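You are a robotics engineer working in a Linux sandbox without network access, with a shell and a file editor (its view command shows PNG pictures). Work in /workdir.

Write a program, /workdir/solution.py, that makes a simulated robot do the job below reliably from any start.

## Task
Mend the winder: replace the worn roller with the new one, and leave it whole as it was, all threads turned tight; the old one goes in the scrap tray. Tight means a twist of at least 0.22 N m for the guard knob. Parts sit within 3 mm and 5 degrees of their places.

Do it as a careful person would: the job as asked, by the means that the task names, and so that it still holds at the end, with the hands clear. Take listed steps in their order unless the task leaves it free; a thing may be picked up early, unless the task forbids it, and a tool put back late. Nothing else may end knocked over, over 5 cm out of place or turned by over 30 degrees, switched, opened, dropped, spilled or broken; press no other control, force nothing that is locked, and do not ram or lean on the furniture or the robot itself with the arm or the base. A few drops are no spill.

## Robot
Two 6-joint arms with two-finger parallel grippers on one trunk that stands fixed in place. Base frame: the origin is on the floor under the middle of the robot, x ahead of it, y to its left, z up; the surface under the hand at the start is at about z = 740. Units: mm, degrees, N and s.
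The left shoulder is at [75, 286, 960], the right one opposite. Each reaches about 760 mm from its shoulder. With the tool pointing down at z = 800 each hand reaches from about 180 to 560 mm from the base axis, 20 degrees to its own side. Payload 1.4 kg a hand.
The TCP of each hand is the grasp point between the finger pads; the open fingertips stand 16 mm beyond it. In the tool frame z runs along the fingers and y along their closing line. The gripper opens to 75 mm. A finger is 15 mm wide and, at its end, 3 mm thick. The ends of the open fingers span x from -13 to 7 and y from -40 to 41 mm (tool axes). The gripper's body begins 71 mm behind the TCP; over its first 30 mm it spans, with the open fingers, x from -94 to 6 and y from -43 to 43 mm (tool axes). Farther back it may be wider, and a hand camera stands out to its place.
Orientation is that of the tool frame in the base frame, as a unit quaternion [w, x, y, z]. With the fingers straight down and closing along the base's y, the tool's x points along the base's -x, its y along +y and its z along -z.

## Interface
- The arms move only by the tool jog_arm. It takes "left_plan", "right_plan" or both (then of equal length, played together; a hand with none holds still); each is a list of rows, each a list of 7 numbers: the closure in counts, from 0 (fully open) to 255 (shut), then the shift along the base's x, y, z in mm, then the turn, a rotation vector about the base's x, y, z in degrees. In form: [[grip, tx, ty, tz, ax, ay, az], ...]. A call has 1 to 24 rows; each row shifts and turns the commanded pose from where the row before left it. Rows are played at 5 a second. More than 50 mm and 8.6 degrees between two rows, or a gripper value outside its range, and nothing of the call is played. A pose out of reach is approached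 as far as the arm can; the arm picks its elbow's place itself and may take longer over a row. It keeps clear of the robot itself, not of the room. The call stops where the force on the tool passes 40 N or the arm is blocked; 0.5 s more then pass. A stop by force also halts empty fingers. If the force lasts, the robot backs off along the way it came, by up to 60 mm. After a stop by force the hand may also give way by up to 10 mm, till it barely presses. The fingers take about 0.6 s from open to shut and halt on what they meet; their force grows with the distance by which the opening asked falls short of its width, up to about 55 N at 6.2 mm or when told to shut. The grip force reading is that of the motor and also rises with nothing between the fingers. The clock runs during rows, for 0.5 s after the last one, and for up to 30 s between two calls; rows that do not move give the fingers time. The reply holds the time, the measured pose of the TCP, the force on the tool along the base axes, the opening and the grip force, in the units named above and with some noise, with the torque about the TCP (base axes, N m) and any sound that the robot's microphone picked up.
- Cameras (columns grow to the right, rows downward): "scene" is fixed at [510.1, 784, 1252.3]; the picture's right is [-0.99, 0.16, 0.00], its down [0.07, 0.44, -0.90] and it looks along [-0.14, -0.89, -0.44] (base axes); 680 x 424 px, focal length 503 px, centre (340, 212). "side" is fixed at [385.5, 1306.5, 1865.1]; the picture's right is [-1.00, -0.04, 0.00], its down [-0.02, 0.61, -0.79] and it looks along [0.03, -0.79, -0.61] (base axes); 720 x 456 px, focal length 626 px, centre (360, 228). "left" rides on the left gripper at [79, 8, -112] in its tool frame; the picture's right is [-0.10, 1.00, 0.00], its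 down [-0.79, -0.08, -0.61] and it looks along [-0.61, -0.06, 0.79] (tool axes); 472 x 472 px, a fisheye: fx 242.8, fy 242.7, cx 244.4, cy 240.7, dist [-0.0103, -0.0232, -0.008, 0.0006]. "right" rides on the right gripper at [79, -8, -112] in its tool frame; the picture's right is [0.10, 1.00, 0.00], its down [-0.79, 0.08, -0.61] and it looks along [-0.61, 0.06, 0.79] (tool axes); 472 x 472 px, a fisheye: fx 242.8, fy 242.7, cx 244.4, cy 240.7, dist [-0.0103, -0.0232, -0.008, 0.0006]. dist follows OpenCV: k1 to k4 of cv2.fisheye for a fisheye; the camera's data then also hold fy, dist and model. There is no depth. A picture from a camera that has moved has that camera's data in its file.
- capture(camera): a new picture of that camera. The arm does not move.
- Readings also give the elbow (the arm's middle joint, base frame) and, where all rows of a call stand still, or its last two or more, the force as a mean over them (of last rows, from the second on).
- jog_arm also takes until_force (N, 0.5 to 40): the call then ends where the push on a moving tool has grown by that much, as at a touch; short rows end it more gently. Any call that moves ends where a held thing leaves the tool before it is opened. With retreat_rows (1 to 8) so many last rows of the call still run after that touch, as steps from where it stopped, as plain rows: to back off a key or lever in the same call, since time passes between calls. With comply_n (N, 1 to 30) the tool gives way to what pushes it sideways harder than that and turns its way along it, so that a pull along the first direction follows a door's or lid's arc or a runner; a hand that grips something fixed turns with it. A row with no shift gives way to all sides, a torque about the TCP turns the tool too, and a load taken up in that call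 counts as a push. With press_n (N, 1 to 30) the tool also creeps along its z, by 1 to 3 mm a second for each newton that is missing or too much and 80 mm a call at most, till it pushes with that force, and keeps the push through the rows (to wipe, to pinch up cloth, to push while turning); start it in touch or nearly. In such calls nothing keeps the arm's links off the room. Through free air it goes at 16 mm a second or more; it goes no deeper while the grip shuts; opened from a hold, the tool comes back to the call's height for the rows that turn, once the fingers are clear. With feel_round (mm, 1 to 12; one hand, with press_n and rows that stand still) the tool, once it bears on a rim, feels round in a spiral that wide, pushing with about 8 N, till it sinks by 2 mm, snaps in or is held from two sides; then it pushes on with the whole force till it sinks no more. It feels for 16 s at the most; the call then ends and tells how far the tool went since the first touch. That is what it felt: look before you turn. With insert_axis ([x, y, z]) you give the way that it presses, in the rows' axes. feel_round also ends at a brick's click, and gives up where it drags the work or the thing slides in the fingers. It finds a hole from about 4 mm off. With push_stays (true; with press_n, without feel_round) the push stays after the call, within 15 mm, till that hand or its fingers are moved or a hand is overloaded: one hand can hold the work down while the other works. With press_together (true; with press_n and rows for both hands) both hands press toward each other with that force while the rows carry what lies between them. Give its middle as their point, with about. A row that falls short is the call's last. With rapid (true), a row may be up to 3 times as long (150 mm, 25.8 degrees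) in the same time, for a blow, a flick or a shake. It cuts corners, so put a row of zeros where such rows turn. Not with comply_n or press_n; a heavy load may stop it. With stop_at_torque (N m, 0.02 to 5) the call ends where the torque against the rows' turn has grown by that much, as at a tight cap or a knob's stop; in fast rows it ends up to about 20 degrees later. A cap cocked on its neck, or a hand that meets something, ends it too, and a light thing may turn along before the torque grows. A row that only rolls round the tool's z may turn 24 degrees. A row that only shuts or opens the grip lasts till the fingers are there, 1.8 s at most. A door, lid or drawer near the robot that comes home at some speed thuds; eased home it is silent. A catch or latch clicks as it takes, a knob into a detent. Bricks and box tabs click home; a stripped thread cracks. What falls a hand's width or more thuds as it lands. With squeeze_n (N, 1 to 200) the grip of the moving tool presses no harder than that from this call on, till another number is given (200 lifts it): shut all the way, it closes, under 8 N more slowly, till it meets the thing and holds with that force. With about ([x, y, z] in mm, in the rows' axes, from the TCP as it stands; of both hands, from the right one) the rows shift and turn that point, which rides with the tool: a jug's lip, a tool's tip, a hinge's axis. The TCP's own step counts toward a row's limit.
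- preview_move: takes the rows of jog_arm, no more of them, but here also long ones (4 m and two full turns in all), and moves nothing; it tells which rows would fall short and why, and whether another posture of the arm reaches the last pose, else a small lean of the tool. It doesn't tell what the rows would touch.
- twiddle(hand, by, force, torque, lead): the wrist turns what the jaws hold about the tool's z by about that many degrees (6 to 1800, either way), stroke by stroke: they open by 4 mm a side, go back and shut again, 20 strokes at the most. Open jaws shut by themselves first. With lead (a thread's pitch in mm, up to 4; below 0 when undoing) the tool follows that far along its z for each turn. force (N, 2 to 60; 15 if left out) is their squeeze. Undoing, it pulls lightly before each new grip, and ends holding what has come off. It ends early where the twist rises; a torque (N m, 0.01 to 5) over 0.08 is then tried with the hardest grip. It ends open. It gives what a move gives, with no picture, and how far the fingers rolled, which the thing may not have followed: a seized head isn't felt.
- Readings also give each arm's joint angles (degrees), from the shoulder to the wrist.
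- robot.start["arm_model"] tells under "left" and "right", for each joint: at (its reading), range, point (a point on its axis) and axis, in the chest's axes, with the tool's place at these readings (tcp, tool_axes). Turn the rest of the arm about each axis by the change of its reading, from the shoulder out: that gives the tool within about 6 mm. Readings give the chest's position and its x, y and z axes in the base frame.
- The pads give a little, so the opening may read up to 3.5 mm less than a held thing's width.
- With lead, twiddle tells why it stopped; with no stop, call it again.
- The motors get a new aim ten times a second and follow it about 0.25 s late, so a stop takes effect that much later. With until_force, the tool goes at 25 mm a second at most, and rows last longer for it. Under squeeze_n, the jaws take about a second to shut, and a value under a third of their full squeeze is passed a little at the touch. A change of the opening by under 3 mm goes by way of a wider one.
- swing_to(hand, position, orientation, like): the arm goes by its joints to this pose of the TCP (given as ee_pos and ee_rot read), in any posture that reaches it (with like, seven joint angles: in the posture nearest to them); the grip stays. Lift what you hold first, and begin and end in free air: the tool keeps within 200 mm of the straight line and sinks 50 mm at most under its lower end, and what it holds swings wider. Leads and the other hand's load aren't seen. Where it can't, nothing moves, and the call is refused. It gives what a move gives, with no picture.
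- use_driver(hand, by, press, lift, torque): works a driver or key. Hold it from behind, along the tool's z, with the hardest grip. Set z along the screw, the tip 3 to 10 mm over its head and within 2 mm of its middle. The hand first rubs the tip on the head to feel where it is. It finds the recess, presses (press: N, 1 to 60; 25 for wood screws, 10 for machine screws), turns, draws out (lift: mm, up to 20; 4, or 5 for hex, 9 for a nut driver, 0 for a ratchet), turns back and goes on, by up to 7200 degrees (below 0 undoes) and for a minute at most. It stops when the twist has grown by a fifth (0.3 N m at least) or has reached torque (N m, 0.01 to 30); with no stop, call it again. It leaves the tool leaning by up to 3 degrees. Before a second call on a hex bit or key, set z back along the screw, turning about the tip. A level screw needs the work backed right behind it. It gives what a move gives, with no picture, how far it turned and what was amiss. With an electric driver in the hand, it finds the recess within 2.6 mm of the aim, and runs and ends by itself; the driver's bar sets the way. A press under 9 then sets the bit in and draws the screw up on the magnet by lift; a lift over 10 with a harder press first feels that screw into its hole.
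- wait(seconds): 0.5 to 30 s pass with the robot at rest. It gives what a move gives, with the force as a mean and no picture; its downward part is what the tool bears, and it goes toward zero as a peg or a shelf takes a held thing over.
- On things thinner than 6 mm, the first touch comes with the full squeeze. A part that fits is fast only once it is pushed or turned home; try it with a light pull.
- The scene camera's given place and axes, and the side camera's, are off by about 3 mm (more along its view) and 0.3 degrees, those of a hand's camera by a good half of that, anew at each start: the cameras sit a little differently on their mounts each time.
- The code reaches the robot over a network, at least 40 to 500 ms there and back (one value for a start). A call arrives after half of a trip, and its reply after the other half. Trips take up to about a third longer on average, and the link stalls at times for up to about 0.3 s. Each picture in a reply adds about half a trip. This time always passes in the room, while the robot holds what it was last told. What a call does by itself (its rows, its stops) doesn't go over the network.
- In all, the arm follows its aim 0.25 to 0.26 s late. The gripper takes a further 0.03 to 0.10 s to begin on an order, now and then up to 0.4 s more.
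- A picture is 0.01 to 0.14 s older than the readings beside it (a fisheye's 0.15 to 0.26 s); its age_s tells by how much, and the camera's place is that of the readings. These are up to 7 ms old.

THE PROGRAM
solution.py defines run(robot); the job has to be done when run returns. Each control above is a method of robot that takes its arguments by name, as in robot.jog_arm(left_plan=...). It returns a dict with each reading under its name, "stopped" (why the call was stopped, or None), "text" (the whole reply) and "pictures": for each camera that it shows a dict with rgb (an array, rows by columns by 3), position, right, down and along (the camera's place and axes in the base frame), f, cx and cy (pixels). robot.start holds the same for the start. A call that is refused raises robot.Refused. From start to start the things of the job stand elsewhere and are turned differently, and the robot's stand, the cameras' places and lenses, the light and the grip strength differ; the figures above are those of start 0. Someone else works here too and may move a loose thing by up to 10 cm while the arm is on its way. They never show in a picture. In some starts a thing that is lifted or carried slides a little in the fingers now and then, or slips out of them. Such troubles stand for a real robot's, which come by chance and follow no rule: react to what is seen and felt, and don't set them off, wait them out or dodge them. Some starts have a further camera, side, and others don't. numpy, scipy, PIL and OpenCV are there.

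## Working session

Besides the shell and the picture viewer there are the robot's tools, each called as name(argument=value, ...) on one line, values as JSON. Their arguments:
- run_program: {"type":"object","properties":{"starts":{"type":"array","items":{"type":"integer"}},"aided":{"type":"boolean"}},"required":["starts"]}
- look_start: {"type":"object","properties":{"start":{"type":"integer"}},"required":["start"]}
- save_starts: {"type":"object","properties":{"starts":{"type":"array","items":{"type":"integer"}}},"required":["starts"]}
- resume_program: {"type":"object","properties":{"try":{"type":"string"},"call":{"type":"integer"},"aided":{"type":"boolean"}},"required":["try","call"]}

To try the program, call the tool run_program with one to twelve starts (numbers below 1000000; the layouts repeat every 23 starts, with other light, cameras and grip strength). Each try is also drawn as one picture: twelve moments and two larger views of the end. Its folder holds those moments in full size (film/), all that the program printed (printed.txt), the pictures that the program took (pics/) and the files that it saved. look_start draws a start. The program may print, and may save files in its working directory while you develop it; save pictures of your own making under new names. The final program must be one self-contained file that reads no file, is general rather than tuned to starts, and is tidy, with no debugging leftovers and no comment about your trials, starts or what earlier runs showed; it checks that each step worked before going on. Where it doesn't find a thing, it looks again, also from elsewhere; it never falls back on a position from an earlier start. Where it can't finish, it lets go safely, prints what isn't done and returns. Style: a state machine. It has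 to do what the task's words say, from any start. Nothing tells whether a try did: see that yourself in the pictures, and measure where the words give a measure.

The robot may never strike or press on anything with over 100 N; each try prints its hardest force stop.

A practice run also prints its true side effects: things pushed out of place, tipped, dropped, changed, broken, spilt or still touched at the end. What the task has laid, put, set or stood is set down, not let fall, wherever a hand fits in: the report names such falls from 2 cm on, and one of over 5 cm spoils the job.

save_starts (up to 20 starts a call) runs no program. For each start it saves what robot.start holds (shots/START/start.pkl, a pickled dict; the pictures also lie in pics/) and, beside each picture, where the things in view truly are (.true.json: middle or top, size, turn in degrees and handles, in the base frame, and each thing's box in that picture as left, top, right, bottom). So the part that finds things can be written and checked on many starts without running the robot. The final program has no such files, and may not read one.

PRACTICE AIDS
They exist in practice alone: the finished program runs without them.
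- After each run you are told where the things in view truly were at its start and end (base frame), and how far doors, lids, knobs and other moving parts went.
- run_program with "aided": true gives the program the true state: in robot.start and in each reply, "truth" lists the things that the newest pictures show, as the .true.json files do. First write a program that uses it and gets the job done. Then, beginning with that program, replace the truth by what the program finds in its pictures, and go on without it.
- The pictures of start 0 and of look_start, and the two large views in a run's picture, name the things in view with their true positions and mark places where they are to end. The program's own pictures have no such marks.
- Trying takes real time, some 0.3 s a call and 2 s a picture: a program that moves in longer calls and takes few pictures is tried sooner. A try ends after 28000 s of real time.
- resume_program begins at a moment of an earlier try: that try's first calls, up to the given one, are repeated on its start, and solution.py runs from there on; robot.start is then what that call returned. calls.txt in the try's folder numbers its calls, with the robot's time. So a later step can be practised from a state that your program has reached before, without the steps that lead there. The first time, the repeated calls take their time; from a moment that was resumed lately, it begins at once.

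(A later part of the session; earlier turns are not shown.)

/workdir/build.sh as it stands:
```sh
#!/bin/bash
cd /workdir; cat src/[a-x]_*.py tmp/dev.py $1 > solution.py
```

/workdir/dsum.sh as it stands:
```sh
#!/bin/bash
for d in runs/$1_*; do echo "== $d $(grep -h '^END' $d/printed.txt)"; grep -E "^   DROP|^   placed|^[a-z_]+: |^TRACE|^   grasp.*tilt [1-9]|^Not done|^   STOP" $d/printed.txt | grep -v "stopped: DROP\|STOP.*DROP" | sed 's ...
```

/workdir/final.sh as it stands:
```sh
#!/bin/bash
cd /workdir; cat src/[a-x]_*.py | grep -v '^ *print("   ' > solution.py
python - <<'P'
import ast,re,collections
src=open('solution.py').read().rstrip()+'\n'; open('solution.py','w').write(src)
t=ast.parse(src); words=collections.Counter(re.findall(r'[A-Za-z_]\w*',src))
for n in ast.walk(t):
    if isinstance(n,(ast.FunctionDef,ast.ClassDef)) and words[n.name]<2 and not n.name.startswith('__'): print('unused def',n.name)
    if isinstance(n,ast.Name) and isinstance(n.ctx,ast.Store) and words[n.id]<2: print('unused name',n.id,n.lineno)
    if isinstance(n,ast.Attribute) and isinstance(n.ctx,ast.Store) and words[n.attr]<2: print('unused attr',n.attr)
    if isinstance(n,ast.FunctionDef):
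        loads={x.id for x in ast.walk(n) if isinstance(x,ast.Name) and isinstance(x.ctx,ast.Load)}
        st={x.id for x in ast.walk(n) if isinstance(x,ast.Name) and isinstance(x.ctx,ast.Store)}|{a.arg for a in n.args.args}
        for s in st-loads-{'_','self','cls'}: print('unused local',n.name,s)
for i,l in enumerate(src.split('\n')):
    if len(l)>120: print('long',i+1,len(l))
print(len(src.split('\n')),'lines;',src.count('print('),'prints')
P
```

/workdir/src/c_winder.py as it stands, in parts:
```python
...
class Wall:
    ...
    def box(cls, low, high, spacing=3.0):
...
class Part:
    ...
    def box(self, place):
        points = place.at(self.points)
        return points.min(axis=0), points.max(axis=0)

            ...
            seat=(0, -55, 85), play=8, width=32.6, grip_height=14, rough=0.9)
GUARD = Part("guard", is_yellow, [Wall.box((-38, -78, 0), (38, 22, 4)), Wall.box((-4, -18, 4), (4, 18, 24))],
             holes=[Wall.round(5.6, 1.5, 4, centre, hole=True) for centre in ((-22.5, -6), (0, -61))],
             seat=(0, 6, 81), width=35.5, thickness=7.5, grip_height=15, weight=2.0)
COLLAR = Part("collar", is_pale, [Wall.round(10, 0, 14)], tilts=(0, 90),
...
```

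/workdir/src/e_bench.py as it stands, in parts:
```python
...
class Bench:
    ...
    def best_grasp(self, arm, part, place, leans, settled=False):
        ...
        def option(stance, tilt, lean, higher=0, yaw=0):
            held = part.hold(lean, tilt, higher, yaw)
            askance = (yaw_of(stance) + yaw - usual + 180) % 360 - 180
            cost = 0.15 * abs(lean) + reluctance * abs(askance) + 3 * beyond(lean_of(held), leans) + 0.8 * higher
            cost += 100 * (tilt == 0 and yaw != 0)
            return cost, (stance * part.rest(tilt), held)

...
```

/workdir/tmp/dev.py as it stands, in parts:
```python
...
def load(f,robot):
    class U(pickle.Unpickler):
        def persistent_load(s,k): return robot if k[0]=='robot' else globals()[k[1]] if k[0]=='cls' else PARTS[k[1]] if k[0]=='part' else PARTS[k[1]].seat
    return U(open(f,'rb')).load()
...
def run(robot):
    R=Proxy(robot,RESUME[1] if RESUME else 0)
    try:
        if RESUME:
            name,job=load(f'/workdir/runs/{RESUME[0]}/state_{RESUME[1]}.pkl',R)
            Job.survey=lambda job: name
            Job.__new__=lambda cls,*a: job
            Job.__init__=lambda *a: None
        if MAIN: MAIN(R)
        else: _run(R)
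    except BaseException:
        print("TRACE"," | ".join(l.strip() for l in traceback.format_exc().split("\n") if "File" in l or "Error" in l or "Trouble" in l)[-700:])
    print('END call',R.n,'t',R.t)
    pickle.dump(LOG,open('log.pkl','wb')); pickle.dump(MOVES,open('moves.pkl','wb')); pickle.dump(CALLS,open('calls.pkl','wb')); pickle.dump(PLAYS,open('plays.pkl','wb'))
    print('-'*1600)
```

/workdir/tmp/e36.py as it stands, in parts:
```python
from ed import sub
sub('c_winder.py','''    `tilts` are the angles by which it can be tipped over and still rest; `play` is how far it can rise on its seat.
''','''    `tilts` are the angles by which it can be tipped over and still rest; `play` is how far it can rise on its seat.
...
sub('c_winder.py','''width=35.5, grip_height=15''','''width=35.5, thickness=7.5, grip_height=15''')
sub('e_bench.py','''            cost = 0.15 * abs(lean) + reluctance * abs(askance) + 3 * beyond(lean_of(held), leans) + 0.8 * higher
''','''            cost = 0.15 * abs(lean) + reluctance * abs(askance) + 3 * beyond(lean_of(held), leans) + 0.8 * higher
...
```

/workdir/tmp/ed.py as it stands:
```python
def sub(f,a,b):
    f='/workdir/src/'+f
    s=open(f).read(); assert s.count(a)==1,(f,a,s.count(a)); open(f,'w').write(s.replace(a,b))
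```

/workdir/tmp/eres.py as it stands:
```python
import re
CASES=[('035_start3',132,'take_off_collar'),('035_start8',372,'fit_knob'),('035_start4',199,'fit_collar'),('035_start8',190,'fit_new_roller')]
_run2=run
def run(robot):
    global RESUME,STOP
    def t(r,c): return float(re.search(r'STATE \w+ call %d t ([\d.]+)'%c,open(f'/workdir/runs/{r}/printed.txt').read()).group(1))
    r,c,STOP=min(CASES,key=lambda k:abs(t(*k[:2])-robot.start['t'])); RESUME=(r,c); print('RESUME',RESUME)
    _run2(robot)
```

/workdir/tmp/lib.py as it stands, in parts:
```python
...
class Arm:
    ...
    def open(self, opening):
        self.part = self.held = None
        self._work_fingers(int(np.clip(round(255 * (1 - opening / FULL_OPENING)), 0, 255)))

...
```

```bash
cd /workdir && sed -i "s/print('-'\*1600)/print('-'*3000)/" tmp/dev.py; python - <<'E'
import pickle
for r in ('036_start3','037_start8'):
    for n,st,name,k,rep in pickle.load(open(f'runs/{r}/calls.pkl','rb')):
        if 'squeeze_n' in k: print(r,n,rep['right_finger_gap'],rep['right_grip_force'])
E
for r in runs/0[2-3]*_start{4,27,50,73}; do [ -f $r/printed.txt ] && { echo "== $r"; awk '/STATE fit_new_roller/{f=1} /over 87/{if(f)exit} f' $r/printed.txt | sed 's/np.float64//g;s/array//g' | cut -c1-130 | head -24; }; done
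```

```text
036_start3 158 11.6 25.6
036_start3 194 11.6 25.6
036_start3 212 11.6 29.1
037_start8 388 11.7 23.6
037_start8 413 11.8 23.2
037_start8 434 11.7 23.4
037_start8 459 11.7 23.3
037_start8 481 11.6 27.9
037_start8 506 11.7 23.5
== runs/024_start4
STATE fit_new_roller call 192 t 410.1
  pic 38 call 197 r n 0 d 2.5 at [95.9 73.8 84.7] 0
  pic 39 call 204 l n 0 d 0.8 at [107.9  69.9  86. ] 0
   STOP 208 stopped in row 24 (right hand): the arm was blocked; the commanded pose is now the measured one
   TEXT 208 ["right joints allow a turn about the tool's z of: [90.0, -140.0]", 'stops so far: 1', 'stopped in row 24 (right hand)
   TEXT 209 ['stops so far: 1']
fit_new_roller: the right arm was stopped: stopped in row 24 (right hand): the arm was blocked; the commanded pose is now the meas
   TEXT 210 ["right joints allow a turn about the tool's z of: [90.0, -140.0]", 'stops so far: 1']
   TEXT 211 ["right joints allow a turn about the tool's z of: [90.0, -140.0]", 'stops so far: 1']
   TEXT 212 ["right joints allow a turn about the tool's z of: [90.0, -140.0]", 'stops so far: 1']
   TEXT 213 ["right joints allow a turn about the tool's z of: [90.0, -140.0]", 'stops so far: 1']
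STATE fit_new_roller call 213 t 470.1
   TEXT 214 ["right joints allow a turn about the tool's z of: [90.0, -140.0]", 'stops so far: 1']
   TEXT 215 ["right joints allow a turn about the tool's z of: [90.0, -140.0]", 'stops so far: 1']
  pic 40 call 216 r n 0 d 0.1 at [97.9 63.5 68.1] 0
   TEXT 217 ["right joints allow a turn about the tool's z of: [90.0, -140.0]", 'stops so far: 1']
  pic 41 call 218 r n 0 d 0.3 at [104.9  63.3 182.3] 4
   TEXT 219 ["right joints allow a turn about the tool's z of: [0.0, -60.0]", 'stops so far: 1']
  pic 42 call 220 r n 0 d 0.2 at [ 99.   61.6 153.9] 77
   STOP 221 stopped in row 18 (right hand): the arm was blocked; the commanded pose is now the measured one
   TEXT 221 ["right joints allow a turn about the tool's z of: [100.0, -140.0]", 'stops so far: 2', 'stopped in row 18 (right hand
   TEXT 222 ['stops so far: 2']
fit_new_roller: the right arm was stopped: stopped in row 18 (right hand): the arm was blocked; the commanded pose is now the meas
   TEXT 223 ["right joints allow a turn about the tool's z of: [100.0, -140.0]", 'stops so far: 2']
== runs/025_start4
== runs/026_start4
== runs/027_start4
== runs/035_start4
STATE fit_new_roller call 199 t 449.3
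  pic 38 call 204 r n 8 d 1.8 at [90.6 70.8 76.2] 10
  pic 39 call 210 l n 0 d 1.4 at [105.9  79.1  67.6] -70
  pic 40 call 216 r n 0 d 0.1 at [96.8 72.  82.2] 10
  pic 41 call 222 l n 0 d 0.0 at [111.8  80.6  67.2] -70
  pic 42 call 228 r n 0 d 0.0 at [98.6 68.7 80.1] 10
fit_new_roller: the new roller does not stay where it was seen
  pic 43 call 233 r n 74 d 5.9 at [105.   72.1 125.5] 75
  pic 44 call 235 r n 30 d 2.1 at [106.6  75.5 125.8] 13
  pic 45 call 237 r n 41 d 2.3 at [107.   74.2 127.1] -59
   placed [((0.94), ([97., 69., 12.]), 0), ((0.89), ([96., 68., 13.]), 2)]
STATE fit_new_roller call 237 t 566.6
  pic 46 call 240 r n 0 d 2.4 at [94.  68.6 77.5] 10
  pic 47 call 247 l n 32 d 3.7 at [104.6  75.   71.6] 0
  pic 48 call 254 r n 49 d 3.5 at [88.2 63.8 70.5] 10
  pic 49 call 256 r n 12 d 0.8 at [94.5 70.2 38.2] 10
  pic 50 call 260 r n 10 d 0.4 at [90.8 67.7 24.8] 10
   grasp new roller 0.0 [0. 0. 0. 0. 0. 0.] lean 35 tilt 0 gap 42.7
  pic 51 call 262 r n 38 d 4.5 at [88.2 66.2 51.7] 10
   hold new roller [0.77 0.77 0.37 0.33] [ 0.26 -0.71 -1.1   0.42  0.9  -0.  ]
  pic 52 call 265 r n 184 d 5.0 at [-32.5   1.  131.2] 0
   hold new roller [0.72 0.71 0.36 0.32] [ 0.8  -0.32 -0.71  1.03  3.09 -0.  ]
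  pic 53 call 267 r n 170 d 0.7 at [-33.3  -0.9 114.5] 0
== runs/038_start4
STATE fit_new_roller call 199 t 449.5
  pic 0 call 204 r n 0 d 1.8 at [90.6 71.1 76.1] 10
  pic 1 call 210 l n 0 d 1.4 at [109.8  78.1  68.6] -70
  pic 2 call 215 l n 33 d 2.2 at [92.8 67.3 70.1] 0
  pic 3 call 217 l n 0 d 0.3 at [89.  66.7 31.1] 0
  pic 4 call 220 l n 0 d 0.1 at [87.7 67.3 27.9] 0
   grasp new roller 0.0 [0. 0. 0. 0. 0. 0.] lean 35 tilt 0 gap 43.2
   STOP 221 stopped in row 10 (left hand): the held thing left the tool; the commanded pose is now the measured one
fit_new_roller: the left arm was stopped: stopped in row 10 (left hand): the held thing left the tool; the commanded pose is now t
  pic 5 call 228 l n 39 d 3.1 at [ 89.4  71.6 123.8] -77
  pic 6 call 230 l n 26 d 1.2 at [ 95.1  69.4 127.8] -12
  pic 7 call 232 l n 48 d 3.3 at [ 93.3  72.5 127.1] 60
   placed [((0.92), ([93., 65., 12.]), 0), ((0.87), ([92., 65., 13.]), 3)]
STATE fit_new_roller call 232 t 533.1
  pic 8 call 239 r n 61 d 3.3 at [83.1 57.6 66. ] 30
  pic 9 call 242 r n 17 d 0.5 at [89.7 62.2 41.5] 30
  pic 10 call 250 r n 0 d 0.2 at [87.  61.3 34.6] 30
   grasp new roller 0.0 [0. 0. 0. 0. 0. 0.] lean 35 tilt 0 gap 42.5
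  pic 11 call 252 r n 58 d 0.8 at [84.3 60.  60.8] 30
   hold new roller [0.66 0.69 0.32 0.29] [ 0.69 -0.77 -0.03  0.48  1.27 -0.  ]
  pic 12 call 256 r n 104 d 9.3 at [   8.  -323.4   65.8] 0
   hold new roller [0.71 0.73 0.34 0.33] [ 0.79 -1.14 -0.43  0.99  0.79 -0.  ]
   lowered 0 [-4.35  1.91  0.64]
  pic 13 call 262 r n 104 d 1.1 at [  12.3 -330.5   83.2] 1
== runs/028_start27
STATE fit_new_roller call 196 t 386.3
  pic 37 call 201 r n 33 d 5.0 at [96.9 73.3 85. ] 10
  pic 38 call 203 r n 27 d 1.0 at [97.8 74.6 38.6] 10
  pic 39 call 211 r n 0 d 0.4 at [93.5 73.3 26.8] 10
   grasp new roller 0.51 [10.44  3.25  0.    0.    0.   -0.  ] lean 35 tilt 0 gap 42.9
  pic 40 call 214 r n 44 d 3.7 at [93.2 69.4 53. ] 10
   hold new roller [0.66 0.38 0.38 0.37] [ 0.13  0.23  3.67 -0.09  1.95  0.  ]
  pic 41 call 218 r n 81 d 7.5 at [-116.2 -260.1   60. ] 0
   hold new roller [0.66 0.29 0.28 0.28] [ 0.22  0.77  3.88 -1.31  1.98  0.01]
   lowered 0 [-9.96  2.13 -1.29]
  pic 42 call 224 r n 125 d 0.4 at [-110.8 -266.2   72.5] 0
  pic 43 call 227 r n 113 d 2.5 at [ -96.5 -265.3   68.4] 0
  pic 44 call 229 r n 90 d 0.7 at [ -99.2 -266.    24.6] -10
   between new roller 0.61 0.89
  pic 45 call 232 r n 83 d 0.4 at [-102.2 -265.9   20.1] -10
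   grasp new roller 0.69 [ 0.05  0.26 -0.   -0.   -0.   -0.  ] lean 10 tilt 0 gap 43.5
  pic 46 call 234 r n 105 d 0.9 at [-103.7 -265.    47.2] -10
   hold new roller [0.91 0.91 0.91 0.34] [ 0.89  0.   -1.7   0.53  2.22 -0.  ]
   STOP 236 stopped in row 14 (right hand): the held thing left the tool; the commanded pose is now the measured one
fit_new_roller: the right arm was stopped: stopped in row 14 (right hand): the held thing left the tool; the commanded pose is now
  pic 47 call 243 r n 215 d 2.7 at [-23.2 -43.8 166.3] -1
STATE fit_new_roller call 243 t 466.8
fit_new_roller: no hand can get at the new roller
STATE fit_new_roller call 245 t 469.9
== runs/030_start27
STATE fit_new_roller call 196 t 392.1
  pic 37 call 201 r n 0 d 1.0 at [94.6 70.8 79.1] 10
  pic 38 call 203 r n 41 d 5.3 at [ 89.1  65.8 163.1] 3
  pic 39 call 206 r n 39 d 3.1 at [94.3 66.7 66.1] 10
  pic 40 call 208 r n 29 d 0.5 at [102.3  73.3  46.6] 10
  pic 41 call 213 r n 0 d 0.4 at [91.4 69.5 28.8] 10
   grasp new roller 0.49 [ 6.53  2.56 -0.    0.    0.    0.  ] lean 35 tilt 0 gap 43.0
  pic 42 call 216 r n 44 d 1.0 at [91.4 67.6 58.1] 10
   hold new roller [0.67 0.4  0.39 0.39] [-0.03  0.78  2.16 -0.64  0.33 -0.  ]
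  pic 43 call 220 r n 98 d 3.5 at [-114.5 -264.9   62.8] 15
   hold new roller [0.64 0.35 0.3  0.29] [ 0.19  0.6   2.55 -1.63  0.96  0.  ]
   lowered 0 [-10.97   1.32  -2.57]
  pic 44 call 226 r n 169 d 4.7 at [-114.8 -264.4   74.9] 14
  pic 45 call 229 r n 81 d 2.5 at [-103.8 -255.3   69. ] -60
  pic 46 call 231 r n 77 d 1.3 at [-104.2 -257.9   27. ] -60
   between new roller 0.65 0.88
  pic 47 call 234 r n 77 d 0.3 at [-107.4 -257.    20.9] -60
   grasp new roller 0.68 [ 0.27 -0.   -0.   -0.   -0.   -0.  ] lean 10 tilt 0 gap 43.4
  pic 48 call 236 r n 78 d 0.8 at [-108.3 -256.8   48.7] -60
   hold new roller [0.83 0.83 0.84 0.35] [ 0.9  -1.17 -2.61  1.1   0.22 -0.  ]
  pic 49 call 239 r n 136 d 6.2 at [-31.5  -4.6 119.7] 0
   hold new roller [0.85 0.85 0.86 0.68] [ 0.35 -0.   -2.44  0.21  0.55 -0.  ]
  pic 50 call 241 r n 122 d 0.6 at [-25.7   1.3 110.8] 0
== runs/030_start50
STATE fit_new_roller call 200 t 447.3
  pic 37 call 205 r n 38 d 5.0 at [94.3 76.3 82.8] 10
  pic 38 call 207 r n 11 d 1.0 at [95.4 67.6 31.3] 10
  pic 39 call 215 r n 0 d 0.2 at [91.7 67.6 26.1] 10
   grasp new roller 0.42 [-5.69  0.84 -0.   -0.    0.    0.  ] lean 35 tilt 0 gap 42.5
  pic 40 call 217 r n 45 d 1.5 at [91.6 65.9 52.6] 10
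   hold new roller [0.67 0.66 0.34 0.32] [ 0.2  -0.39  0.01  1.1   1.35 -0.  ]
  pic 41 call 221 r n 98 d 7.6 at [-104.3 -263.5   64.1] 1
   hold new roller [0.67 0.66 0.32 0.31] [ 0.34 -0.21  0.01  0.59  1.29  0.  ]
   lowered 0 [-3.01 -0.78  1.36]
  pic 42 call 227 r n 119 d 0.8 at [ -98.2 -273.4   76.5] 0
  pic 43 call 230 r n 110 d 1.5 at [ -93.5 -269.5   67. ] 0
  pic 44 call 232 r n 78 d 0.9 at [ -92.1 -273.6   27.2] 0
   between new roller 0.66 0.91
  pic 45 call 236 r n 82 d 0.2 at [ -98.9 -272.7   20.8] -1
   grasp new roller 0.63 [-0.   -0.19 -0.    0.    0.   -0.  ] lean 10 tilt 0 gap 42.9
  pic 46 call 238 r n 125 d 1.0 at [ -99.6 -271.9   48.8] -1
   hold new roller [0.92 0.92 0.91 0.41] [ 0.29  0.09 -0.95 -0.02  2.3  -0.  ]
  pic 47 call 241 r n 212 d 5.6 at [-27.6  -4.4 122.4] -1
   hold new roller [0.84 0.84 0.84 0.86] [ 0.83  0.   -5.31 -0.83 -0.01 -0.  ]
  pic 48 call 243 r n 209 d 0.8 at [-22.4   1.2 116.5] -1
== runs/032_start73
```

```bash
cd /workdir/tmp && cat > e37.py <<'E'
from ed import sub
sub('c_winder.py','thickness=7.5','thickness=11.7')
sub('c_winder.py','Wall.box((-4, -18, 4), (4, 18, 24))','Wall.box((-6, -18, 4), (6, 18, 24))')
E
python e37.py; cd ..; ./build.sh tmp/eres.py
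```

```text
(no output)
```

resume_program(try="035_start3", call=132)

```text
start 3: the program ran to its end; ended at 403 s after 40 calls; force stops 0; side effects: none; picture: runs/040_start3/film.png
truly, at the start (base frame, mm): roller middle [480.0, -476.0, 752.0], turned 67.0 degrees; idler wheel middle [458.0, -150.0, 795.0], turned -90.0 degrees; spacer collar middle [413.0, -150.0, 814.0], turned -90.0 degrees; spacer collar middle [458.0, -150.0, 814.0], turned -90.0 degrees; roller guard middle [435.0, -172.0, 833.0], turned -90.0 degrees; guard knob middle [435.0, -205.0, 838.0], turned -90.0 degrees; worn roller middle [413.0, -150.0, 795.0], turned -90.0 degrees; scrap tray top [435.0, 140.0, 744.0], turned 0.0 degrees; scrap tray middle [435.0, 140.0, 754.0], turned 0.0 degrees; leaflet middle [692.0, -244.0, 873.0], turned -81.0 degrees
truly, at the end (base frame, mm): roller middle [480.0, -476.0, 752.0], turned 67.0 degrees; idler wheel middle [457.0, -150.0, 795.0], turned -90.0 degrees; spacer collar middle [413.0, -150.0, 814.0], turned -90.0 degrees; spacer collar middle [458.0, -150.0, 814.0], turned -90.0 degrees; roller guard middle [385.0, -445.0, 752.0], turned -119.0 degrees; guard knob middle [312.0, -199.0, 753.0], turned -123.0 degrees; worn roller middle [412.0, -150.0, 795.0], turned -90.0 degrees; scrap tray top [435.0, 140.0, 744.0], turned 0.0 degrees; scrap tray middle [435.0, 140.0, 754.0], turned 0.0 degrees; leaflet middle [692.0, -244.0, 873.0], turned -81.0 degrees
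------------------------------------------------------------------------------------------------------------------------------------------------------------------------------------------------------------------------------------------------------------------------------------------------------------------------------------------------------------------------------------------------------------------------------------------------------------------------------------------------------------------------------------------------------------------------------------------------------------------------------------------------------------------------------------------------------------------------------------------------------------------------------------------------------------------------------------------------------------------------------------------------------------------------------------------------------------------------------------------------------------------------------------------------------------------------------------------------------------------------------------------------------------------------------------------------------------------------------------------------------------------------------------------------------------------------------------------------------------------------------------------------------------------------------------------------------------------------------------------------------------------------------------------------------------------------------------------------------------------------------------------------------------------------------------------------------------------------------------------------------------------------------------------------------------------------------------------------------------------------------------------------------------------------------------------------------------------------------------------------------------------------------------------------------------------------------------------------------------------------------------------------------------------------------------------------------------------------------------------------------------------------------------------------------------------------------------------------------------------------------------------------------------------------------------------------------------------------------------------------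---------------------------------------------------------------------------------------------------
```

resume_program(try="035_start8", call=372)

```text
start 8: the program ran to its end; ended at 919 s after 60 calls; force stops 0; side effects: none; picture: runs/041_start8/film.png
truly, at the start (base frame, mm): roller middle [266.0, 12.0, 752.0], turned -24.0 degrees; idler wheel middle [408.0, -50.0, 795.0], turned -90.0 degrees; spacer collar middle [363.0, -50.0, 814.0], turned -90.0 degrees; spacer collar middle [408.0, -50.0, 814.0], turned -90.0 degrees; roller guard middle [385.0, -72.0, 833.0], turned -90.0 degrees; guard knob middle [385.0, -105.0, 838.0], turned -90.0 degrees; worn roller middle [363.0, -50.0, 795.0], turned -90.0 degrees; scrap tray top [385.0, 240.0, 744.0], turned 0.0 degrees; scrap tray middle [385.0, 240.0, 754.0], turned 0.0 degrees
truly, at the end (base frame, mm): roller middle [363.0, -49.0, 795.0], turned -104.0 degrees; idler wheel middle [408.0, -50.0, 795.0], turned -90.0 degrees; spacer collar middle [362.0, -49.0, 814.0], turned -86.0 degrees; spacer collar middle [408.0, -50.0, 814.0], turned -90.0 degrees; roller guard middle [386.0, -71.0, 833.0], turned -90.0 degrees; guard knob middle [240.0, -157.0, 753.0], turned 38.0 degrees; worn roller middle [390.0, 241.0, 756.0], turned -37.0 degrees; scrap tray top [385.0, 240.0, 744.0], turned 0.0 degrees; scrap tray middle [385.0, 240.0, 754.0], turned 0.0 degrees; leaflet middle [719.0, 75.0, 873.0], turned -85.0 degrees
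------------------------------------------------------------------------------------------------------------------------------------------------------------------------------------------------------------------------------------------------------------------------------------------------------------------------------------------------------------------------------------------------------------------------------------------------------------------------------------------------------------------------------------------------------------------------------------------------------------------------------------------------------------------------------------------------------------------------------------------------------------------------------------------------------------------------------------------------------------------------------------------------------------------------------------------------------------------------------------------------------------------------------------------------------------------------------------------------------------------------------------------------------------------------------------------------------------------------------------------------------------------------------------------------------------------------------------------------------------------------------------------------------------------------------------------------------------------------------------------------------------------------------------------------------------------------------------------------------------------------------------------------------------------------------------------------------------------------------------------------------------------------------------------------------------------------------------------------------------------------------------------------------------------------------------------------------------------------------------------------------------------------------------------------------------------------------------------------------------------------------------------------------------------------------------------------------------------------------------------------------------------------------------------------------------------------------------------------------------------------------------------------------------------------------------------------------------------------------------------------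---------------------------------------------------------------------------------------------------
```

```bash
cd /workdir && cp old/final_032.py solution.py; for r in runs/04[0-1]_start*; do echo "== $r"; sed 's/np.float64//g;s/array//g' $r/printed.txt | grep -v '^---' | cut -c1-140; done
```

```text
== runs/040_start3
RESUME ('035_start3', 132)
STATE take_off_guard call 132 t 321.2
  pic 0 call 135 r n 116 d 0.7 at [-16.9 -80.1 120.5] -91
  pic 1 call 138 r n 57 d 0.5 at [ -5.2 -80.7  81.6] -90
   between guard 0.43 0.28
take_off_guard: the guard is not between the fingers
  pic 2 call 144 r n 105 d 2.4 at [  -1.6 -114.6  153.7] 80
  pic 3 call 146 r n 240 d 2.4 at [  -4.6 -118.1  155.7] 10
  pic 4 call 148 r n 139 d 2.1 at [  -4.1 -113.9  155.3] -60
   placed [((0.58), ([   2., -104.,   42.]), 0), ((0.9), ([  -4., -115.,   64.]), 19)]
STATE take_off_guard call 148 t 354.1
  pic 5 call 153 r n 105 d 2.4 at [-14.1 -91.7 118. ] 89
  pic 6 call 156 r n 98 d 0.3 at [ -5.6 -91.1  80.4] 89
   between guard 0.44 0.89
  pic 7 call 160 r n 141 d 1.0 at [ -3.3 -90.6  76.5] 89
   grasp guard 0.43 [ 0.87  0.82 -0.    0.    0.   -0.56] lean 40 tilt 19 gap 11.8
  pic 8 call 162 r n 35 d 0.6 at [  0.5 -90.6 108.5] 89
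   hold guard [0.77 0.77 0.7  0.45] [-0.32  1.09 -1.63  0.02  0.17  0.26]
  pic 9 call 166 r n 107 d 2.2 at [ -39.3 -281.    58.4] 60
   hold guard [0.84 0.85 0.77 0.6 ] [ 0.56  1.9  -1.36  2.73 -0.83  0.5 ]
   lowered 0 [ 3.59 -1.77  3.37]
  pic 10 call 172 r n 158 d 2.2 at [ -40.5 -280.9   67. ] 61
STATE take_off_collar call 172 t 402.9
TRACE File "solution.py", line 1868, in run | File "solution.py", line 1783, in run | File "solution.py", line 1852, in g
END call 172 t 402.9
== runs/041_start8
RESUME ('035_start8', 372)
STATE fit_guard call 372 t 816.4
  pic 0 call 375 r n 65 d 0.7 at [  10.2 -184.2   66.1] -91
  pic 1 call 378 r n 216 d 0.8 at [  12.6 -186.3  174.6] 0
  pic 2 call 382 r n 88 d 1.8 at [  14.2 -195.2   64.2] 89
  pic 3 call 385 r n 71 d 0.6 at [  15.7 -193.7   25.3] 89
   between guard 0.3 0.88
  pic 4 call 389 r n 84 d 0.7 at [  17.1 -190.7   24.9] 88
   grasp guard 0.29 [-3.07  0.39  0.    0.    0.   -0.63] lean 45 tilt 0 gap 11.8
  pic 5 call 391 r n 39 d 0.8 at [  17.8 -191.4   55.8] 88
   hold guard [0.71 0.49 0.42 0.35] [-0.51 -0.96  2.43  1.05  0.21 -0.78]
  pic 6 call 395 r n 67 d 1.2 at [ -40.2 -278.4   62. ] 74
   hold guard [0.72 0.48 0.41 0.35] [-0.3  -0.66  2.63  1.06 -0.42 -0.93]
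   lowered 0 [ 3.52 -0.04 -2.58]
  pic 7 call 401 r n 117 d 0.4 at [ -35.8 -277.6   66.9] 75
  pic 8 call 405 r n 139 d 1.6 at [ -40.  -272.9   67.4] -16
  pic 9 call 407 r n 103 d 0.9 at [ -33.2 -274.1   28.5] -15
   between guard 0.62 0.9
  pic 10 call 410 r n 102 d 0.6 at [ -36.4 -273.8   24.2] -15
   grasp guard 0.68 [-0.07 -0.5   0.   -0.    0.    0.08] lean 0 tilt 0 gap 35.6
  pic 11 call 412 r n 137 d 0.3 at [ -35.4 -273.6   52.8] -15
   hold guard [0.8  0.81 0.8  0.75] [-0.99  0.86  0.6  -0.73  0.5  -0.01]
  pic 12 call 415 r n 181 d 2.8 at [ -3.2   9.3 136.7] 1
   hold guard [0.88 0.89 0.88 0.88] [-0.67  0.37  1.04 -0.62  0.27  0.05]
  pic 13 call 417 r n 183 d 0.7 at [  1.4   6.2 127.5] 1
   over 95.5 [  1.03   7.53 100.07] [-0.22 -0.66 -0.56 -0.75  0.07 -0.47]
  pic 14 call 423 r n 181 d 0.6 at [ -1.    5.4 117.4] 1
   over 89.0 [ 0.15  6.61 93.32] [ 0.49 -0.05 -0.33  0.05 -0.5   0.4 ]
   in [-1.39  6.03 82.18] [0.0, 0.1, -1.4]
   lowered 0 [ 0.48  1.09 -0.17]
  pic 15 call 432 r n 192 d 0.1 at [ -1.6   4.7 147.1] 1
STATE fit_knob call 432 t 919.0
TRACE File "solution.py", line 1868, in run | File "solution.py", line 1783, in run | File "solution.py", line 1852, in g
END call 432 t 919.0
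```

```bash
cd /workdir/tmp && cat > e38.py <<'E'
from ed import sub
sub('e_bench.py','''            cost += 100 * (tilt == 0 and yaw != 0)
''','''            cost += 100 * (tilt == 0 and yaw != 0)    # a grip across the guard's tab serves only to move it
''')
E
python e38.py; cd ..; ./final.sh; cp solution.py old/final_042.py; cp -r src old/src_042; diff old/final_032.py solution.py
```

```text
unused def run
1780 lines; 4 prints
359a360
>     The fingers span its `width` when they close along its y, as they usually do, and its `thickness` along its x.
363c364
<                  width=0.0, grip_height=0.0, weight=0.0, rough=0.4):
---
>                  width=0.0, thickness=None, grip_height=0.0, weight=0.0, rough=0.4):
369a371
>         self.spans = (thickness or width, width, self.length - 0.8)
377a380,384
>     def boxes(self, place):
>         """A box round each piece of the part."""
>         pieces = (place.at(wall.points()) for wall in (*self.body, *self.marks))
>         return [(points.min(axis=0), points.max(axis=0)) for points in pieces]
> 
419,423c426
<         return self.length - 0.8 if is_end_on(held) else self.width
< 
< 
< def is_end_on(held):
<     return abs(held.R[1, 2]) > 0.7
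---
>         return self.spans[abs(held.R[1]).argmax()]
427,428c430,431
<     """The tool's lean at which a part that is held like this stands upright."""
<     return 90.0 if is_end_on(held) else float(np.degrees(np.arctan2(-held.R[0, 2], -held.R[2, 2])))
---
>     """The tool's lean at which a part that is held like this stands upright; 90 if it is held by its ends."""
>     return 90.0 if abs(held.R[1, 2]) > 0.7 else float(np.degrees(np.arctan2(-held.R[0, 2], -held.R[2, 2])))
439c442
< GUARD = Part("guard", is_yellow, [Wall.box((-38, -78, 0), (38, 22, 4)), Wall.box((-4, -18, 4), (4, 18, 24))],
---
> GUARD = Part("guard", is_yellow, [Wall.box((-38, -78, 0), (38, 22, 4)), Wall.box((-6, -18, 4), (6, 18, 24))],
441c444
<              seat=(0, 6, 81), width=35.5, grip_height=15, weight=2.0)
---
>              seat=(0, 6, 81), width=35.5, thickness=11.7, grip_height=15, weight=2.0)
1050c1053
<         loose = [part.box(place) for part, place in self.places.items() if part not in left_out]
---
>         loose = [box for part, place in self.places.items() if part not in left_out for box in part.boxes(place)]
1144c1147
<         views, over = [], [*point[:2], max(point[2] + 70, 130)]
---
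>         views, over = [], [*point[:2], 124 + point[2] / 2]
1163c1166
<             if norm((place.at(part.middle) - point)[:2]) < 60:
---
>             if norm(place.at(part.middle) - point) < 30:
1236a1240
>             cost += 100 * (tilt == 0 and yaw != 0)    # a grip across the guard's tab serves only to move it
1245,1246c1249,1250
<             options += [option(stance, 90, lean, yaw=yaw)
<                         for stance, tilt, lean in ways if abs(tilt - 90) < 20 for yaw in (-90, 90)]
---
>             options += [option(stance, 90 * part.is_round, lean, yaw=yaw) for stance, tilt, lean in ways
>                         if abs(tilt - 90) < 20 or not part.is_round for yaw in (-90, 90)]
1297c1301,1302
<             hover = arm.near(hovering(grasp[0] * grasp[1].inverse()))
---
>             tool = grasp[0] * grasp[1].inverse()
>             hover = arm.near(hovering(tool))
1306c1311,1313
<             settled = self.busy
---
>             if norm(arm.pose.p - hover.p) > 30:    # the hand had to go elsewhere to see the part
>                 self.failed_grasps.append(tool)
>             settled, arms = self.busy, sorted(arms, key=lambda other: other is not arm)
1411c1418,1419
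<             if level and arm is self.right and beyond(lean, leans) < 4 and norm(arm.held.p - part.hold(lean).p) < 6:
---
>             usual = part.width_in(arm.held) == part.width and norm(arm.held.p - part.hold(lean).p) < 6
>             if level and usual and arm is self.right and beyond(lean, leans) < 4:
```

run_program(starts=[84,85,86,87,88,89,90,91,92,93,94,95])

```text
start 84: the program ran to its end; ended at 939 s after 377 calls; force stops 0; side effects: none; picture: runs/042_start84/film.png
truly, at the start (base frame, mm): roller middle [404.0, -462.0, 752.0], turned 161.0 degrees; idler wheel middle [508.0, -100.0, 795.0], turned -90.0 degrees; spacer collar middle [463.0, -100.0, 814.0], turned -90.0 degrees; spacer collar middle [508.0, -100.0, 814.0], turned -90.0 degrees; roller guard middle [485.0, -122.0, 833.0], turned -90.0 degrees; guard knob middle [485.0, -155.0, 838.0], turned -90.0 degrees; worn roller middle [463.0, -100.0, 795.0], turned -90.0 degrees; scrap tray top [485.0, 190.0, 744.0], turned 0.0 degrees; scrap tray middle [485.0, 190.0, 754.0], turned 0.0 degrees
truly, at the end (base frame, mm): roller middle [462.0, -100.0, 795.0], turned 165.0 degrees; idler wheel middle [508.0, -100.0, 795.0], turned -90.0 degrees; spacer collar middle [462.0, -100.0, 814.0], turned -95.0 degrees; spacer collar middle [508.0, -100.0, 814.0], turned -90.0 degrees; roller guard middle [485.0, -121.0, 833.0], turned -90.0 degrees; guard knob middle [485.0, -155.0, 838.0], turned -44.0 degrees; worn roller middle [482.0, 191.0, 756.0], turned -9.0 degrees; scrap tray top [485.0, 190.0, 744.0], turned 0.0 degrees; scrap tray middle [485.0, 190.0, 754.0], turned 0.0 degrees; leaflet middle [792.0, 3.0, 873.0], turned -96.0 degrees
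take_off_guard: the right arm was stopped: stopped in row 17 (right hand): the held thing left the tool; the commanded pose is now the measured one
The winder is mended.

start 85: the program ran to its end; ended at 942 s after 430 calls; force stops 0; side effects: none; picture: runs/042_start85/film.png
truly, at the start (base frame, mm): roller middle [334.0, -202.0, 752.0], turned -23.0 degrees; idler wheel middle [458.0, -50.0, 795.0], turned -90.0 degrees; spacer collar middle [413.0, -50.0, 814.0], turned -90.0 degrees; spacer collar middle [458.0, -50.0, 814.0], turned -90.0 degrees; roller guard middle [435.0, -72.0, 833.0], turned -90.0 degrees; guard knob middle [435.0, -105.0, 838.0], turned -90.0 degrees; worn roller middle [413.0, -50.0, 795.0], turned -90.0 degrees; scrap tray top [435.0, 240.0, 744.0], turned 0.0 degrees; scrap tray middle [435.0, 240.0, 754.0], turned 0.0 degrees
truly, at the end (base frame, mm): roller middle [413.0, -50.0, 795.0], turned -28.0 degrees; idler wheel middle [458.0, -50.0, 795.0], turned -90.0 degrees; spacer collar middle [412.0, -50.0, 814.0], turned -15.0 degrees; spacer collar middle [458.0, -50.0, 814.0], turned -90.0 degrees; roller guard middle [436.0, -71.0, 833.0], turned -90.0 degrees; guard knob middle [435.0, -105.0, 838.0], turned -40.0 degrees; worn roller middle [433.0, 242.0, 756.0], turned 1.0 degrees; scrap tray top [435.0, 240.0, 744.0], turned 0.0 degrees; scrap tray middle [435.0, 240.0, 754.0], turned 0.0 degrees; leaflet middle [733.0, -91.0, 873.0], turned -98.0 degrees
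The winder is mended.

start 86: the program ran to its end; ended at 806 s after 386 calls; force stops 0; side effects: none; picture: runs/042_start86/film.png
truly, at the start (base frame, mm): roller middle [343.0, -294.0, 752.0], turned -172.0 degrees; idler wheel middle [508.0, -150.0, 795.0], turned -90.0 degrees; spacer collar middle [463.0, -150.0, 814.0], turned -90.0 degrees; spacer collar middle [508.0, -150.0, 814.0], turned -90.0 degrees; roller guard middle [485.0, -172.0, 833.0], turned -90.0 degrees; guard knob middle [485.0, -205.0, 838.0], turned -90.0 degrees; worn roller middle [463.0, -150.0, 795.0], turned -90.0 degrees; scrap tray top [485.0, 140.0, 744.0], turned 0.0 degrees; scrap tray middle [485.0, 140.0, 754.0], turned 0.0 degrees
truly, at the end (base frame, mm): roller middle [462.0, -150.0, 795.0], turned 178.0 degrees; idler wheel middle [507.0, -150.0, 795.0], turned -90.0 degrees; spacer collar middle [463.0, -151.0, 814.0], turned -17.0 degrees; spacer collar middle [508.0, -150.0, 814.0], turned -90.0 degrees; roller guard middle [486.0, -171.0, 833.0], turned -90.0 degrees; guard knob middle [485.0, -205.0, 838.0], turned -89.0 degrees; worn roller middle [481.0, 143.0, 756.0], turned -15.0 degrees; scrap tray top [485.0, 140.0, 744.0], turned 0.0 degrees; scrap tray middle [485.0, 140.0, 754.0], turned 0.0 degrees
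The winder is mended.

start 87: the program ran to its end; ended at 870 s after 434 calls; force stops 0; side effects: none; picture: runs/042_start87/film.png
truly, at the start (base frame, mm): roller middle [397.0, -433.0, 752.0], turned 142.0 degrees; idler wheel middle [508.0, -150.0, 795.0], turned -90.0 degrees; roller guard middle [485.0, -172.0, 833.0], turned -90.0 degrees; guard knob middle [485.0, -205.0, 838.0], turned -90.0 degrees; worn roller middle [463.0, -150.0, 795.0], turned -90.0 degrees; scrap tray top [485.0, 140.0, 744.0], turned 0.0 degrees; scrap tray middle [485.0, 140.0, 754.0], turned 0.0 degrees
truly, at the end (base frame, mm): roller middle [462.0, -150.0, 795.0], turned 143.0 degrees; roller guard middle [486.0, -171.0, 833.0], turned -90.0 degrees; guard knob middle [485.0, -205.0, 838.0], turned -46.0 degrees; worn roller middle [483.0, 143.0, 756.0], turned 16.0 degrees; scrap tray top [485.0, 140.0, 744.0], turned 0.0 degrees; scrap tray middle [485.0, 140.0, 754.0], turned 0.0 degrees
The winder is mended.

start 88: the program ran to its end; ended at 881 s after 377 calls; force stops 0; side effects: none; picture: runs/042_start88/film.png
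truly, at the start (base frame, mm): roller middle [409.0, -378.0, 752.0], turned 76.0 degrees; idler wheel middle [508.0, -100.0, 795.0], turned -90.0 degrees; spacer collar middle [463.0, -100.0, 814.0], turned -90.0 degrees; spacer collar middle [508.0, -100.0, 814.0], turned -90.0 degrees; roller guard middle [485.0, -122.0, 833.0], turned -90.0 degrees; guard knob middle [485.0, -155.0, 838.0], turned -90.0 degrees; worn roller middle [463.0, -100.0, 795.0], turned -90.0 degrees; scrap tray top [485.0, 190.0, 744.0], turned 0.0 degrees; scrap tray middle [485.0, 190.0, 754.0], turned 0.0 degrees
truly, at the end (base frame, mm): roller middle [463.0, -100.0, 795.0], turned 76.0 degrees; idler wheel middle [508.0, -100.0, 795.0], turned -90.0 degrees; spacer collar middle [463.0, -99.0, 814.0], turned -26.0 degrees; spacer collar middle [508.0, -100.0, 814.0], turned -90.0 degrees; roller guard middle [486.0, -121.0, 833.0], turned -90.0 degrees; guard knob middle [485.0, -155.0, 838.0], turned -134.0 degrees; worn roller middle [481.0, 193.0, 756.0], turned -12.0 degrees; scrap tray top [485.0, 190.0, 744.0], turned 0.0 degrees; scrap tray middle [485.0, 190.0, 754.0], turned 0.0 degrees; leaflet middle [805.0, -60.0, 873.0], turned -88.0 degrees
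fit_knob: the guard knob is not between the fingers
The winder is mended.

start 89: the program ran to its end; ended at 923 s after 386 calls; force stops 0; side effects: none; picture: runs/042_start89/film.png
truly, at the start (base frame, mm): roller middle [439.0, -385.0, 752.0], turned -104.0 degrees; idler wheel middle [458.0, -50.0, 795.0], turned -90.0 degrees; roller guard middle [435.0, -72.0, 833.0], turned -90.0 degrees; guard knob middle [435.0, -105.0, 838.0], turned -90.0 degrees; worn roller middle [413.0, -50.0, 795.0], turned -90.0 degrees; scrap tray top [435.0, 240.0, 744.0], turned 0.0 degrees; scrap tray middle [435.0, 240.0, 754.0], turned 0.0 degrees; leaflet middle [642.0, -147.0, 873.0], turned -101.0 degrees
truly, at the end (base frame, mm): roller middle [413.0, -50.0, 795.0], turned -103.0 degrees; idler wheel middle [458.0, -50.0, 795.0], turned -90.0 degrees; spacer collar middle [412.0, -50.0, 814.0], turned -95.0 degrees; spacer collar middle [458.0, -50.0, 814.0], turned -90.0 degrees; roller guard middle [436.0, -71.0, 833.0], turned -90.0 degrees; guard knob middle [435.0, -105.0, 838.0], turned -49.0 degrees; worn roller middle [430.0, 241.0, 756.0], turned -13.0 degrees; scrap tray top [435.0, 240.0, 744.0], turned 0.0 degrees; scrap tray middle [435.0, 240.0, 754.0], turned 0.0 degrees; leaflet middle [642.0, -147.0, 873.0], turned -101.0 degrees
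The winder is mended.

start 90: the program ran to its end; ended at 833 s after 387 calls; force stops 0; side effects: none; picture: runs/042_start90/film.png
truly, at the start (base frame, mm): roller middle [249.0, -155.0, 752.0], turned 25.0 degrees; idler wheel middle [408.0, -150.0, 795.0], turned -90.0 degrees; spacer collar middle [363.0, -150.0, 814.0], turned -90.0 degrees; spacer collar middle [408.0, -150.0, 814.0], turned -90.0 degrees; roller guard middle [385.0, -172.0, 833.0], turned -90.0 degrees; guard knob middle [385.0, -205.0, 838.0], turned -90.0 degrees; worn roller middle [363.0, -150.0, 795.0], turned -90.0 degrees; scrap tray top [385.0, 140.0, 744.0], turned 0.0 degrees; scrap tray middle [385.0, 140.0, 754.0], turned 0.0 degrees
truly, at the end (base frame, mm): roller middle [363.0, -150.0, 795.0], turned -18.0 degrees; idler wheel middle [408.0, -150.0, 795.0], turned -90.0 degrees; spacer collar middle [362.0, -150.0, 814.0], turned -86.0 degrees; spacer collar middle [408.0, -150.0, 814.0], turned -90.0 degrees; roller guard middle [385.0, -171.0, 833.0], turned -90.0 degrees; guard knob middle [385.0, -205.0, 838.0], turned -42.0 degrees; worn roller middle [380.0, 143.0, 756.0], turned 64.0 degrees; scrap tray top [385.0, 140.0, 744.0], turned 0.0 degrees; scrap tray middle [385.0, 140.0, 754.0], turned 0.0 degrees
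The winder is mended.

start 91: the program ran to its end; ended at 828 s after 347 calls; force stops 0; side effects: none; picture: runs/042_start91/film.png
truly, at the start (base frame, mm): roller middle [297.0, -307.0, 752.0], turned 78.0 degrees; idler wheel middle [458.0, -150.0, 795.0], turned -90.0 degrees; spacer collar middle [413.0, -150.0, 814.0], turned -90.0 degrees; spacer collar middle [458.0, -150.0, 814.0], turned -90.0 degrees; roller guard middle [435.0, -172.0, 833.0], turned -90.0 degrees; guard knob middle [435.0, -205.0, 838.0], turned -90.0 degrees; worn roller middle [413.0, -150.0, 795.0], turned -90.0 degrees; scrap tray top [435.0, 140.0, 744.0], turned 0.0 degrees; scrap tray middle [435.0, 140.0, 754.0], turned 0.0 degrees; leaflet middle [659.0, -179.0, 873.0], turned -92.0 degrees
truly, at the end (base frame, mm): roller middle [412.0, -150.0, 795.0], turned 69.0 degrees; idler wheel middle [458.0, -150.0, 795.0], turned -90.0 degrees; spacer collar middle [413.0, -149.0, 814.0], turned -20.0 degrees; spacer collar middle [458.0, -150.0, 814.0], turned -90.0 degrees; roller guard middle [436.0, -171.0, 833.0], turned -90.0 degrees; guard knob middle [435.0, -205.0, 838.0], turned -45.0 degrees; worn roller middle [433.0, 140.0, 756.0], turned -16.0 degrees; scrap tray top [435.0, 140.0, 744.0], turned 0.0 degrees; leaflet middle [659.0, -179.0, 873.0], turned -92.0 degrees; scrap tray middle [435.0, 140.0, 754.0], turned 0.0 degrees
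The winder is mended.

start 92: the program ran to its end; ended at 800 s after 353 calls; force stops 0; side effects: none; picture: runs/042_start92/film.png
truly, at the start (base frame, mm): roller middle [389.0, -334.0, 752.0], turned -133.0 degrees; idler wheel middle [458.0, -50.0, 795.0], turned -90.0 degrees; spacer collar middle [413.0, -50.0, 814.0], turned -90.0 degrees; spacer collar middle [458.0, -50.0, 814.0], turned -90.0 degrees; roller guard middle [435.0, -72.0, 833.0], turned -90.0 degrees; guard knob middle [435.0, -105.0, 838.0], turned -90.0 degrees; worn roller middle [413.0, -50.0, 795.0], turned -90.0 degrees; scrap tray top [435.0, 240.0, 744.0], turned 0.0 degrees; scrap tray middle [435.0, 240.0, 754.0], turned 0.0 degrees
truly, at the end (base frame, mm): roller middle [412.0, -50.0, 795.0], turned -132.0 degrees; idler wheel middle [457.0, -50.0, 795.0], turned -90.0 degrees; spacer collar middle [413.0, -50.0, 814.0], turned -85.0 degrees; spacer collar middle [457.0, -50.0, 814.0], turned -90.0 degrees; roller guard middle [436.0, -71.0, 833.0], turned -90.0 degrees; guard knob middle [435.0, -105.0, 838.0], turned 119.0 degrees; worn roller middle [433.0, 235.0, 756.0], turned 80.0 degrees; scrap tray top [435.0, 240.0, 744.0], turned 0.0 degrees; scrap tray middle [435.0, 240.0, 754.0], turned 0.0 degrees; leaflet middle [726.0, 10.0, 873.0], turned -110.0 degrees
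The winder is mended.

start 93: the program ran to its end; ended at 789 s after 354 calls; force stops 0; side effects: none; picture: runs/042_start93/film.png
truly, at the start (base frame, mm): roller middle [412.0, -441.0, 752.0], turned -65.0 degrees; idler wheel middle [508.0, -100.0, 795.0], turned -90.0 degrees; spacer collar middle [463.0, -100.0, 814.0], turned -90.0 degrees; roller guard middle [485.0, -122.0, 833.0], turned -90.0 degrees; guard knob middle [485.0, -155.0, 838.0], turned -90.0 degrees; worn roller middle [463.0, -100.0, 795.0], turned -90.0 degrees; scrap tray top [485.0, 190.0, 744.0], turned 0.0 degrees; scrap tray middle [485.0, 190.0, 754.0], turned 0.0 degrees; leaflet middle [689.0, -158.0, 873.0], turned -84.0 degrees
truly, at the end (base frame, mm): roller middle [462.0, -100.0, 795.0], turned -65.0 degrees; idler wheel middle [508.0, -100.0, 795.0], turned -90.0 degrees; spacer collar middle [462.0, -101.0, 814.0], turned -106.0 degrees; spacer collar middle [508.0, -100.0, 814.0], turned -90.0 degrees; roller guard middle [486.0, -122.0, 833.0], turned -90.0 degrees; guard knob middle [485.0, -155.0, 838.0], turned -84.0 degrees; worn roller middle [485.0, 190.0, 756.0], turned -1.0 degrees; scrap tray top [485.0, 190.0, 744.0], turned 0.0 degrees; leaflet middle [689.0, -158.0, 873.0], turned -84.0 degrees; scrap tray middle [485.0, 190.0, 754.0], turned 0.0 degrees
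The winder is mended.

start 94: the program ran to its end; ended at 937 s after 358 calls; force stops 0; side effects: none; picture: runs/042_start94/film.png
truly, at the start (base frame, mm): roller middle [378.0, -388.0, 752.0], turned 96.0 degrees; idler wheel middle [458.0, -100.0, 795.0], turned -90.0 degrees; roller guard middle [435.0, -122.0, 833.0], turned -90.0 degrees; guard knob middle [435.0, -155.0, 838.0], turned -90.0 degrees; worn roller middle [413.0, -100.0, 795.0], turned -90.0 degrees; scrap tray top [435.0, 190.0, 744.0], turned 0.0 degrees; scrap tray middle [435.0, 190.0, 754.0], turned 0.0 degrees
truly, at the end (base frame, mm): roller middle [413.0, -100.0, 795.0], turned 96.0 degrees; idler wheel middle [458.0, -100.0, 795.0], turned -90.0 degrees; spacer collar middle [413.0, -101.0, 814.0], turned -123.0 degrees; spacer collar middle [458.0, -100.0, 814.0], turned -90.0 degrees; roller guard middle [436.0, -122.0, 833.0], turned -90.0 degrees; guard knob middle [435.0, -155.0, 838.0], turned -51.0 degrees; worn roller middle [433.0, 191.0, 756.0], turned 83.0 degrees; scrap tray top [435.0, 190.0, 744.0], turned 0.0 degrees; scrap tray middle [435.0, 190.0, 754.0], turned 0.0 degrees; leaflet middle [698.0, 13.0, 873.0], turned -75.0 degrees
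The winder is mended.

start 95: the program ran to its end; ended at 803 s after 355 calls; force stops 0; side effects: none; picture: runs/042_start95/film.png
truly, at the start (base frame, mm): roller middle [480.0, -476.0, 752.0], turned 67.0 degrees; idler wheel middle [458.0, -150.0, 795.0], turned -90.0 degrees; spacer collar middle [413.0, -150.0, 814.0], turned -90.0 degrees; spacer collar middle [458.0, -150.0, 814.0], turned -90.0 degrees; roller guard middle [435.0, -172.0, 833.0], turned -90.0 degrees; guard knob middle [435.0, -205.0, 838.0], turned -90.0 degrees; worn roller middle [413.0, -150.0, 795.0], turned -90.0 degrees; scrap tray top [435.0, 140.0, 744.0], turned 0.0 degrees; scrap tray middle [435.0, 140.0, 754.0], turned 0.0 degrees; leaflet middle [692.0, -244.0, 873.0], turned -81.0 degrees
truly, at the end (base frame, mm): roller middle [412.0, -150.0, 795.0], turned 62.0 degrees; idler wheel middle [457.0, -150.0, 795.0], turned -90.0 degrees; spacer collar middle [412.0, -151.0, 814.0], turned -17.0 degrees; spacer collar middle [458.0, -150.0, 814.0], turned -90.0 degrees; roller guard middle [436.0, -171.0, 833.0], turned -90.0 degrees; guard knob middle [435.0, -205.0, 838.0], turned -52.0 degrees; worn roller middle [433.0, 141.0, 756.0], turned -14.0 degrees; scrap tray top [435.0, 140.0, 744.0], turned 0.0 degrees; scrap tray middle [435.0, 140.0, 754.0], turned 0.0 degrees; leaflet middle [692.0, -244.0, 873.0], turned -81.0 degrees
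The winder is mended.
```

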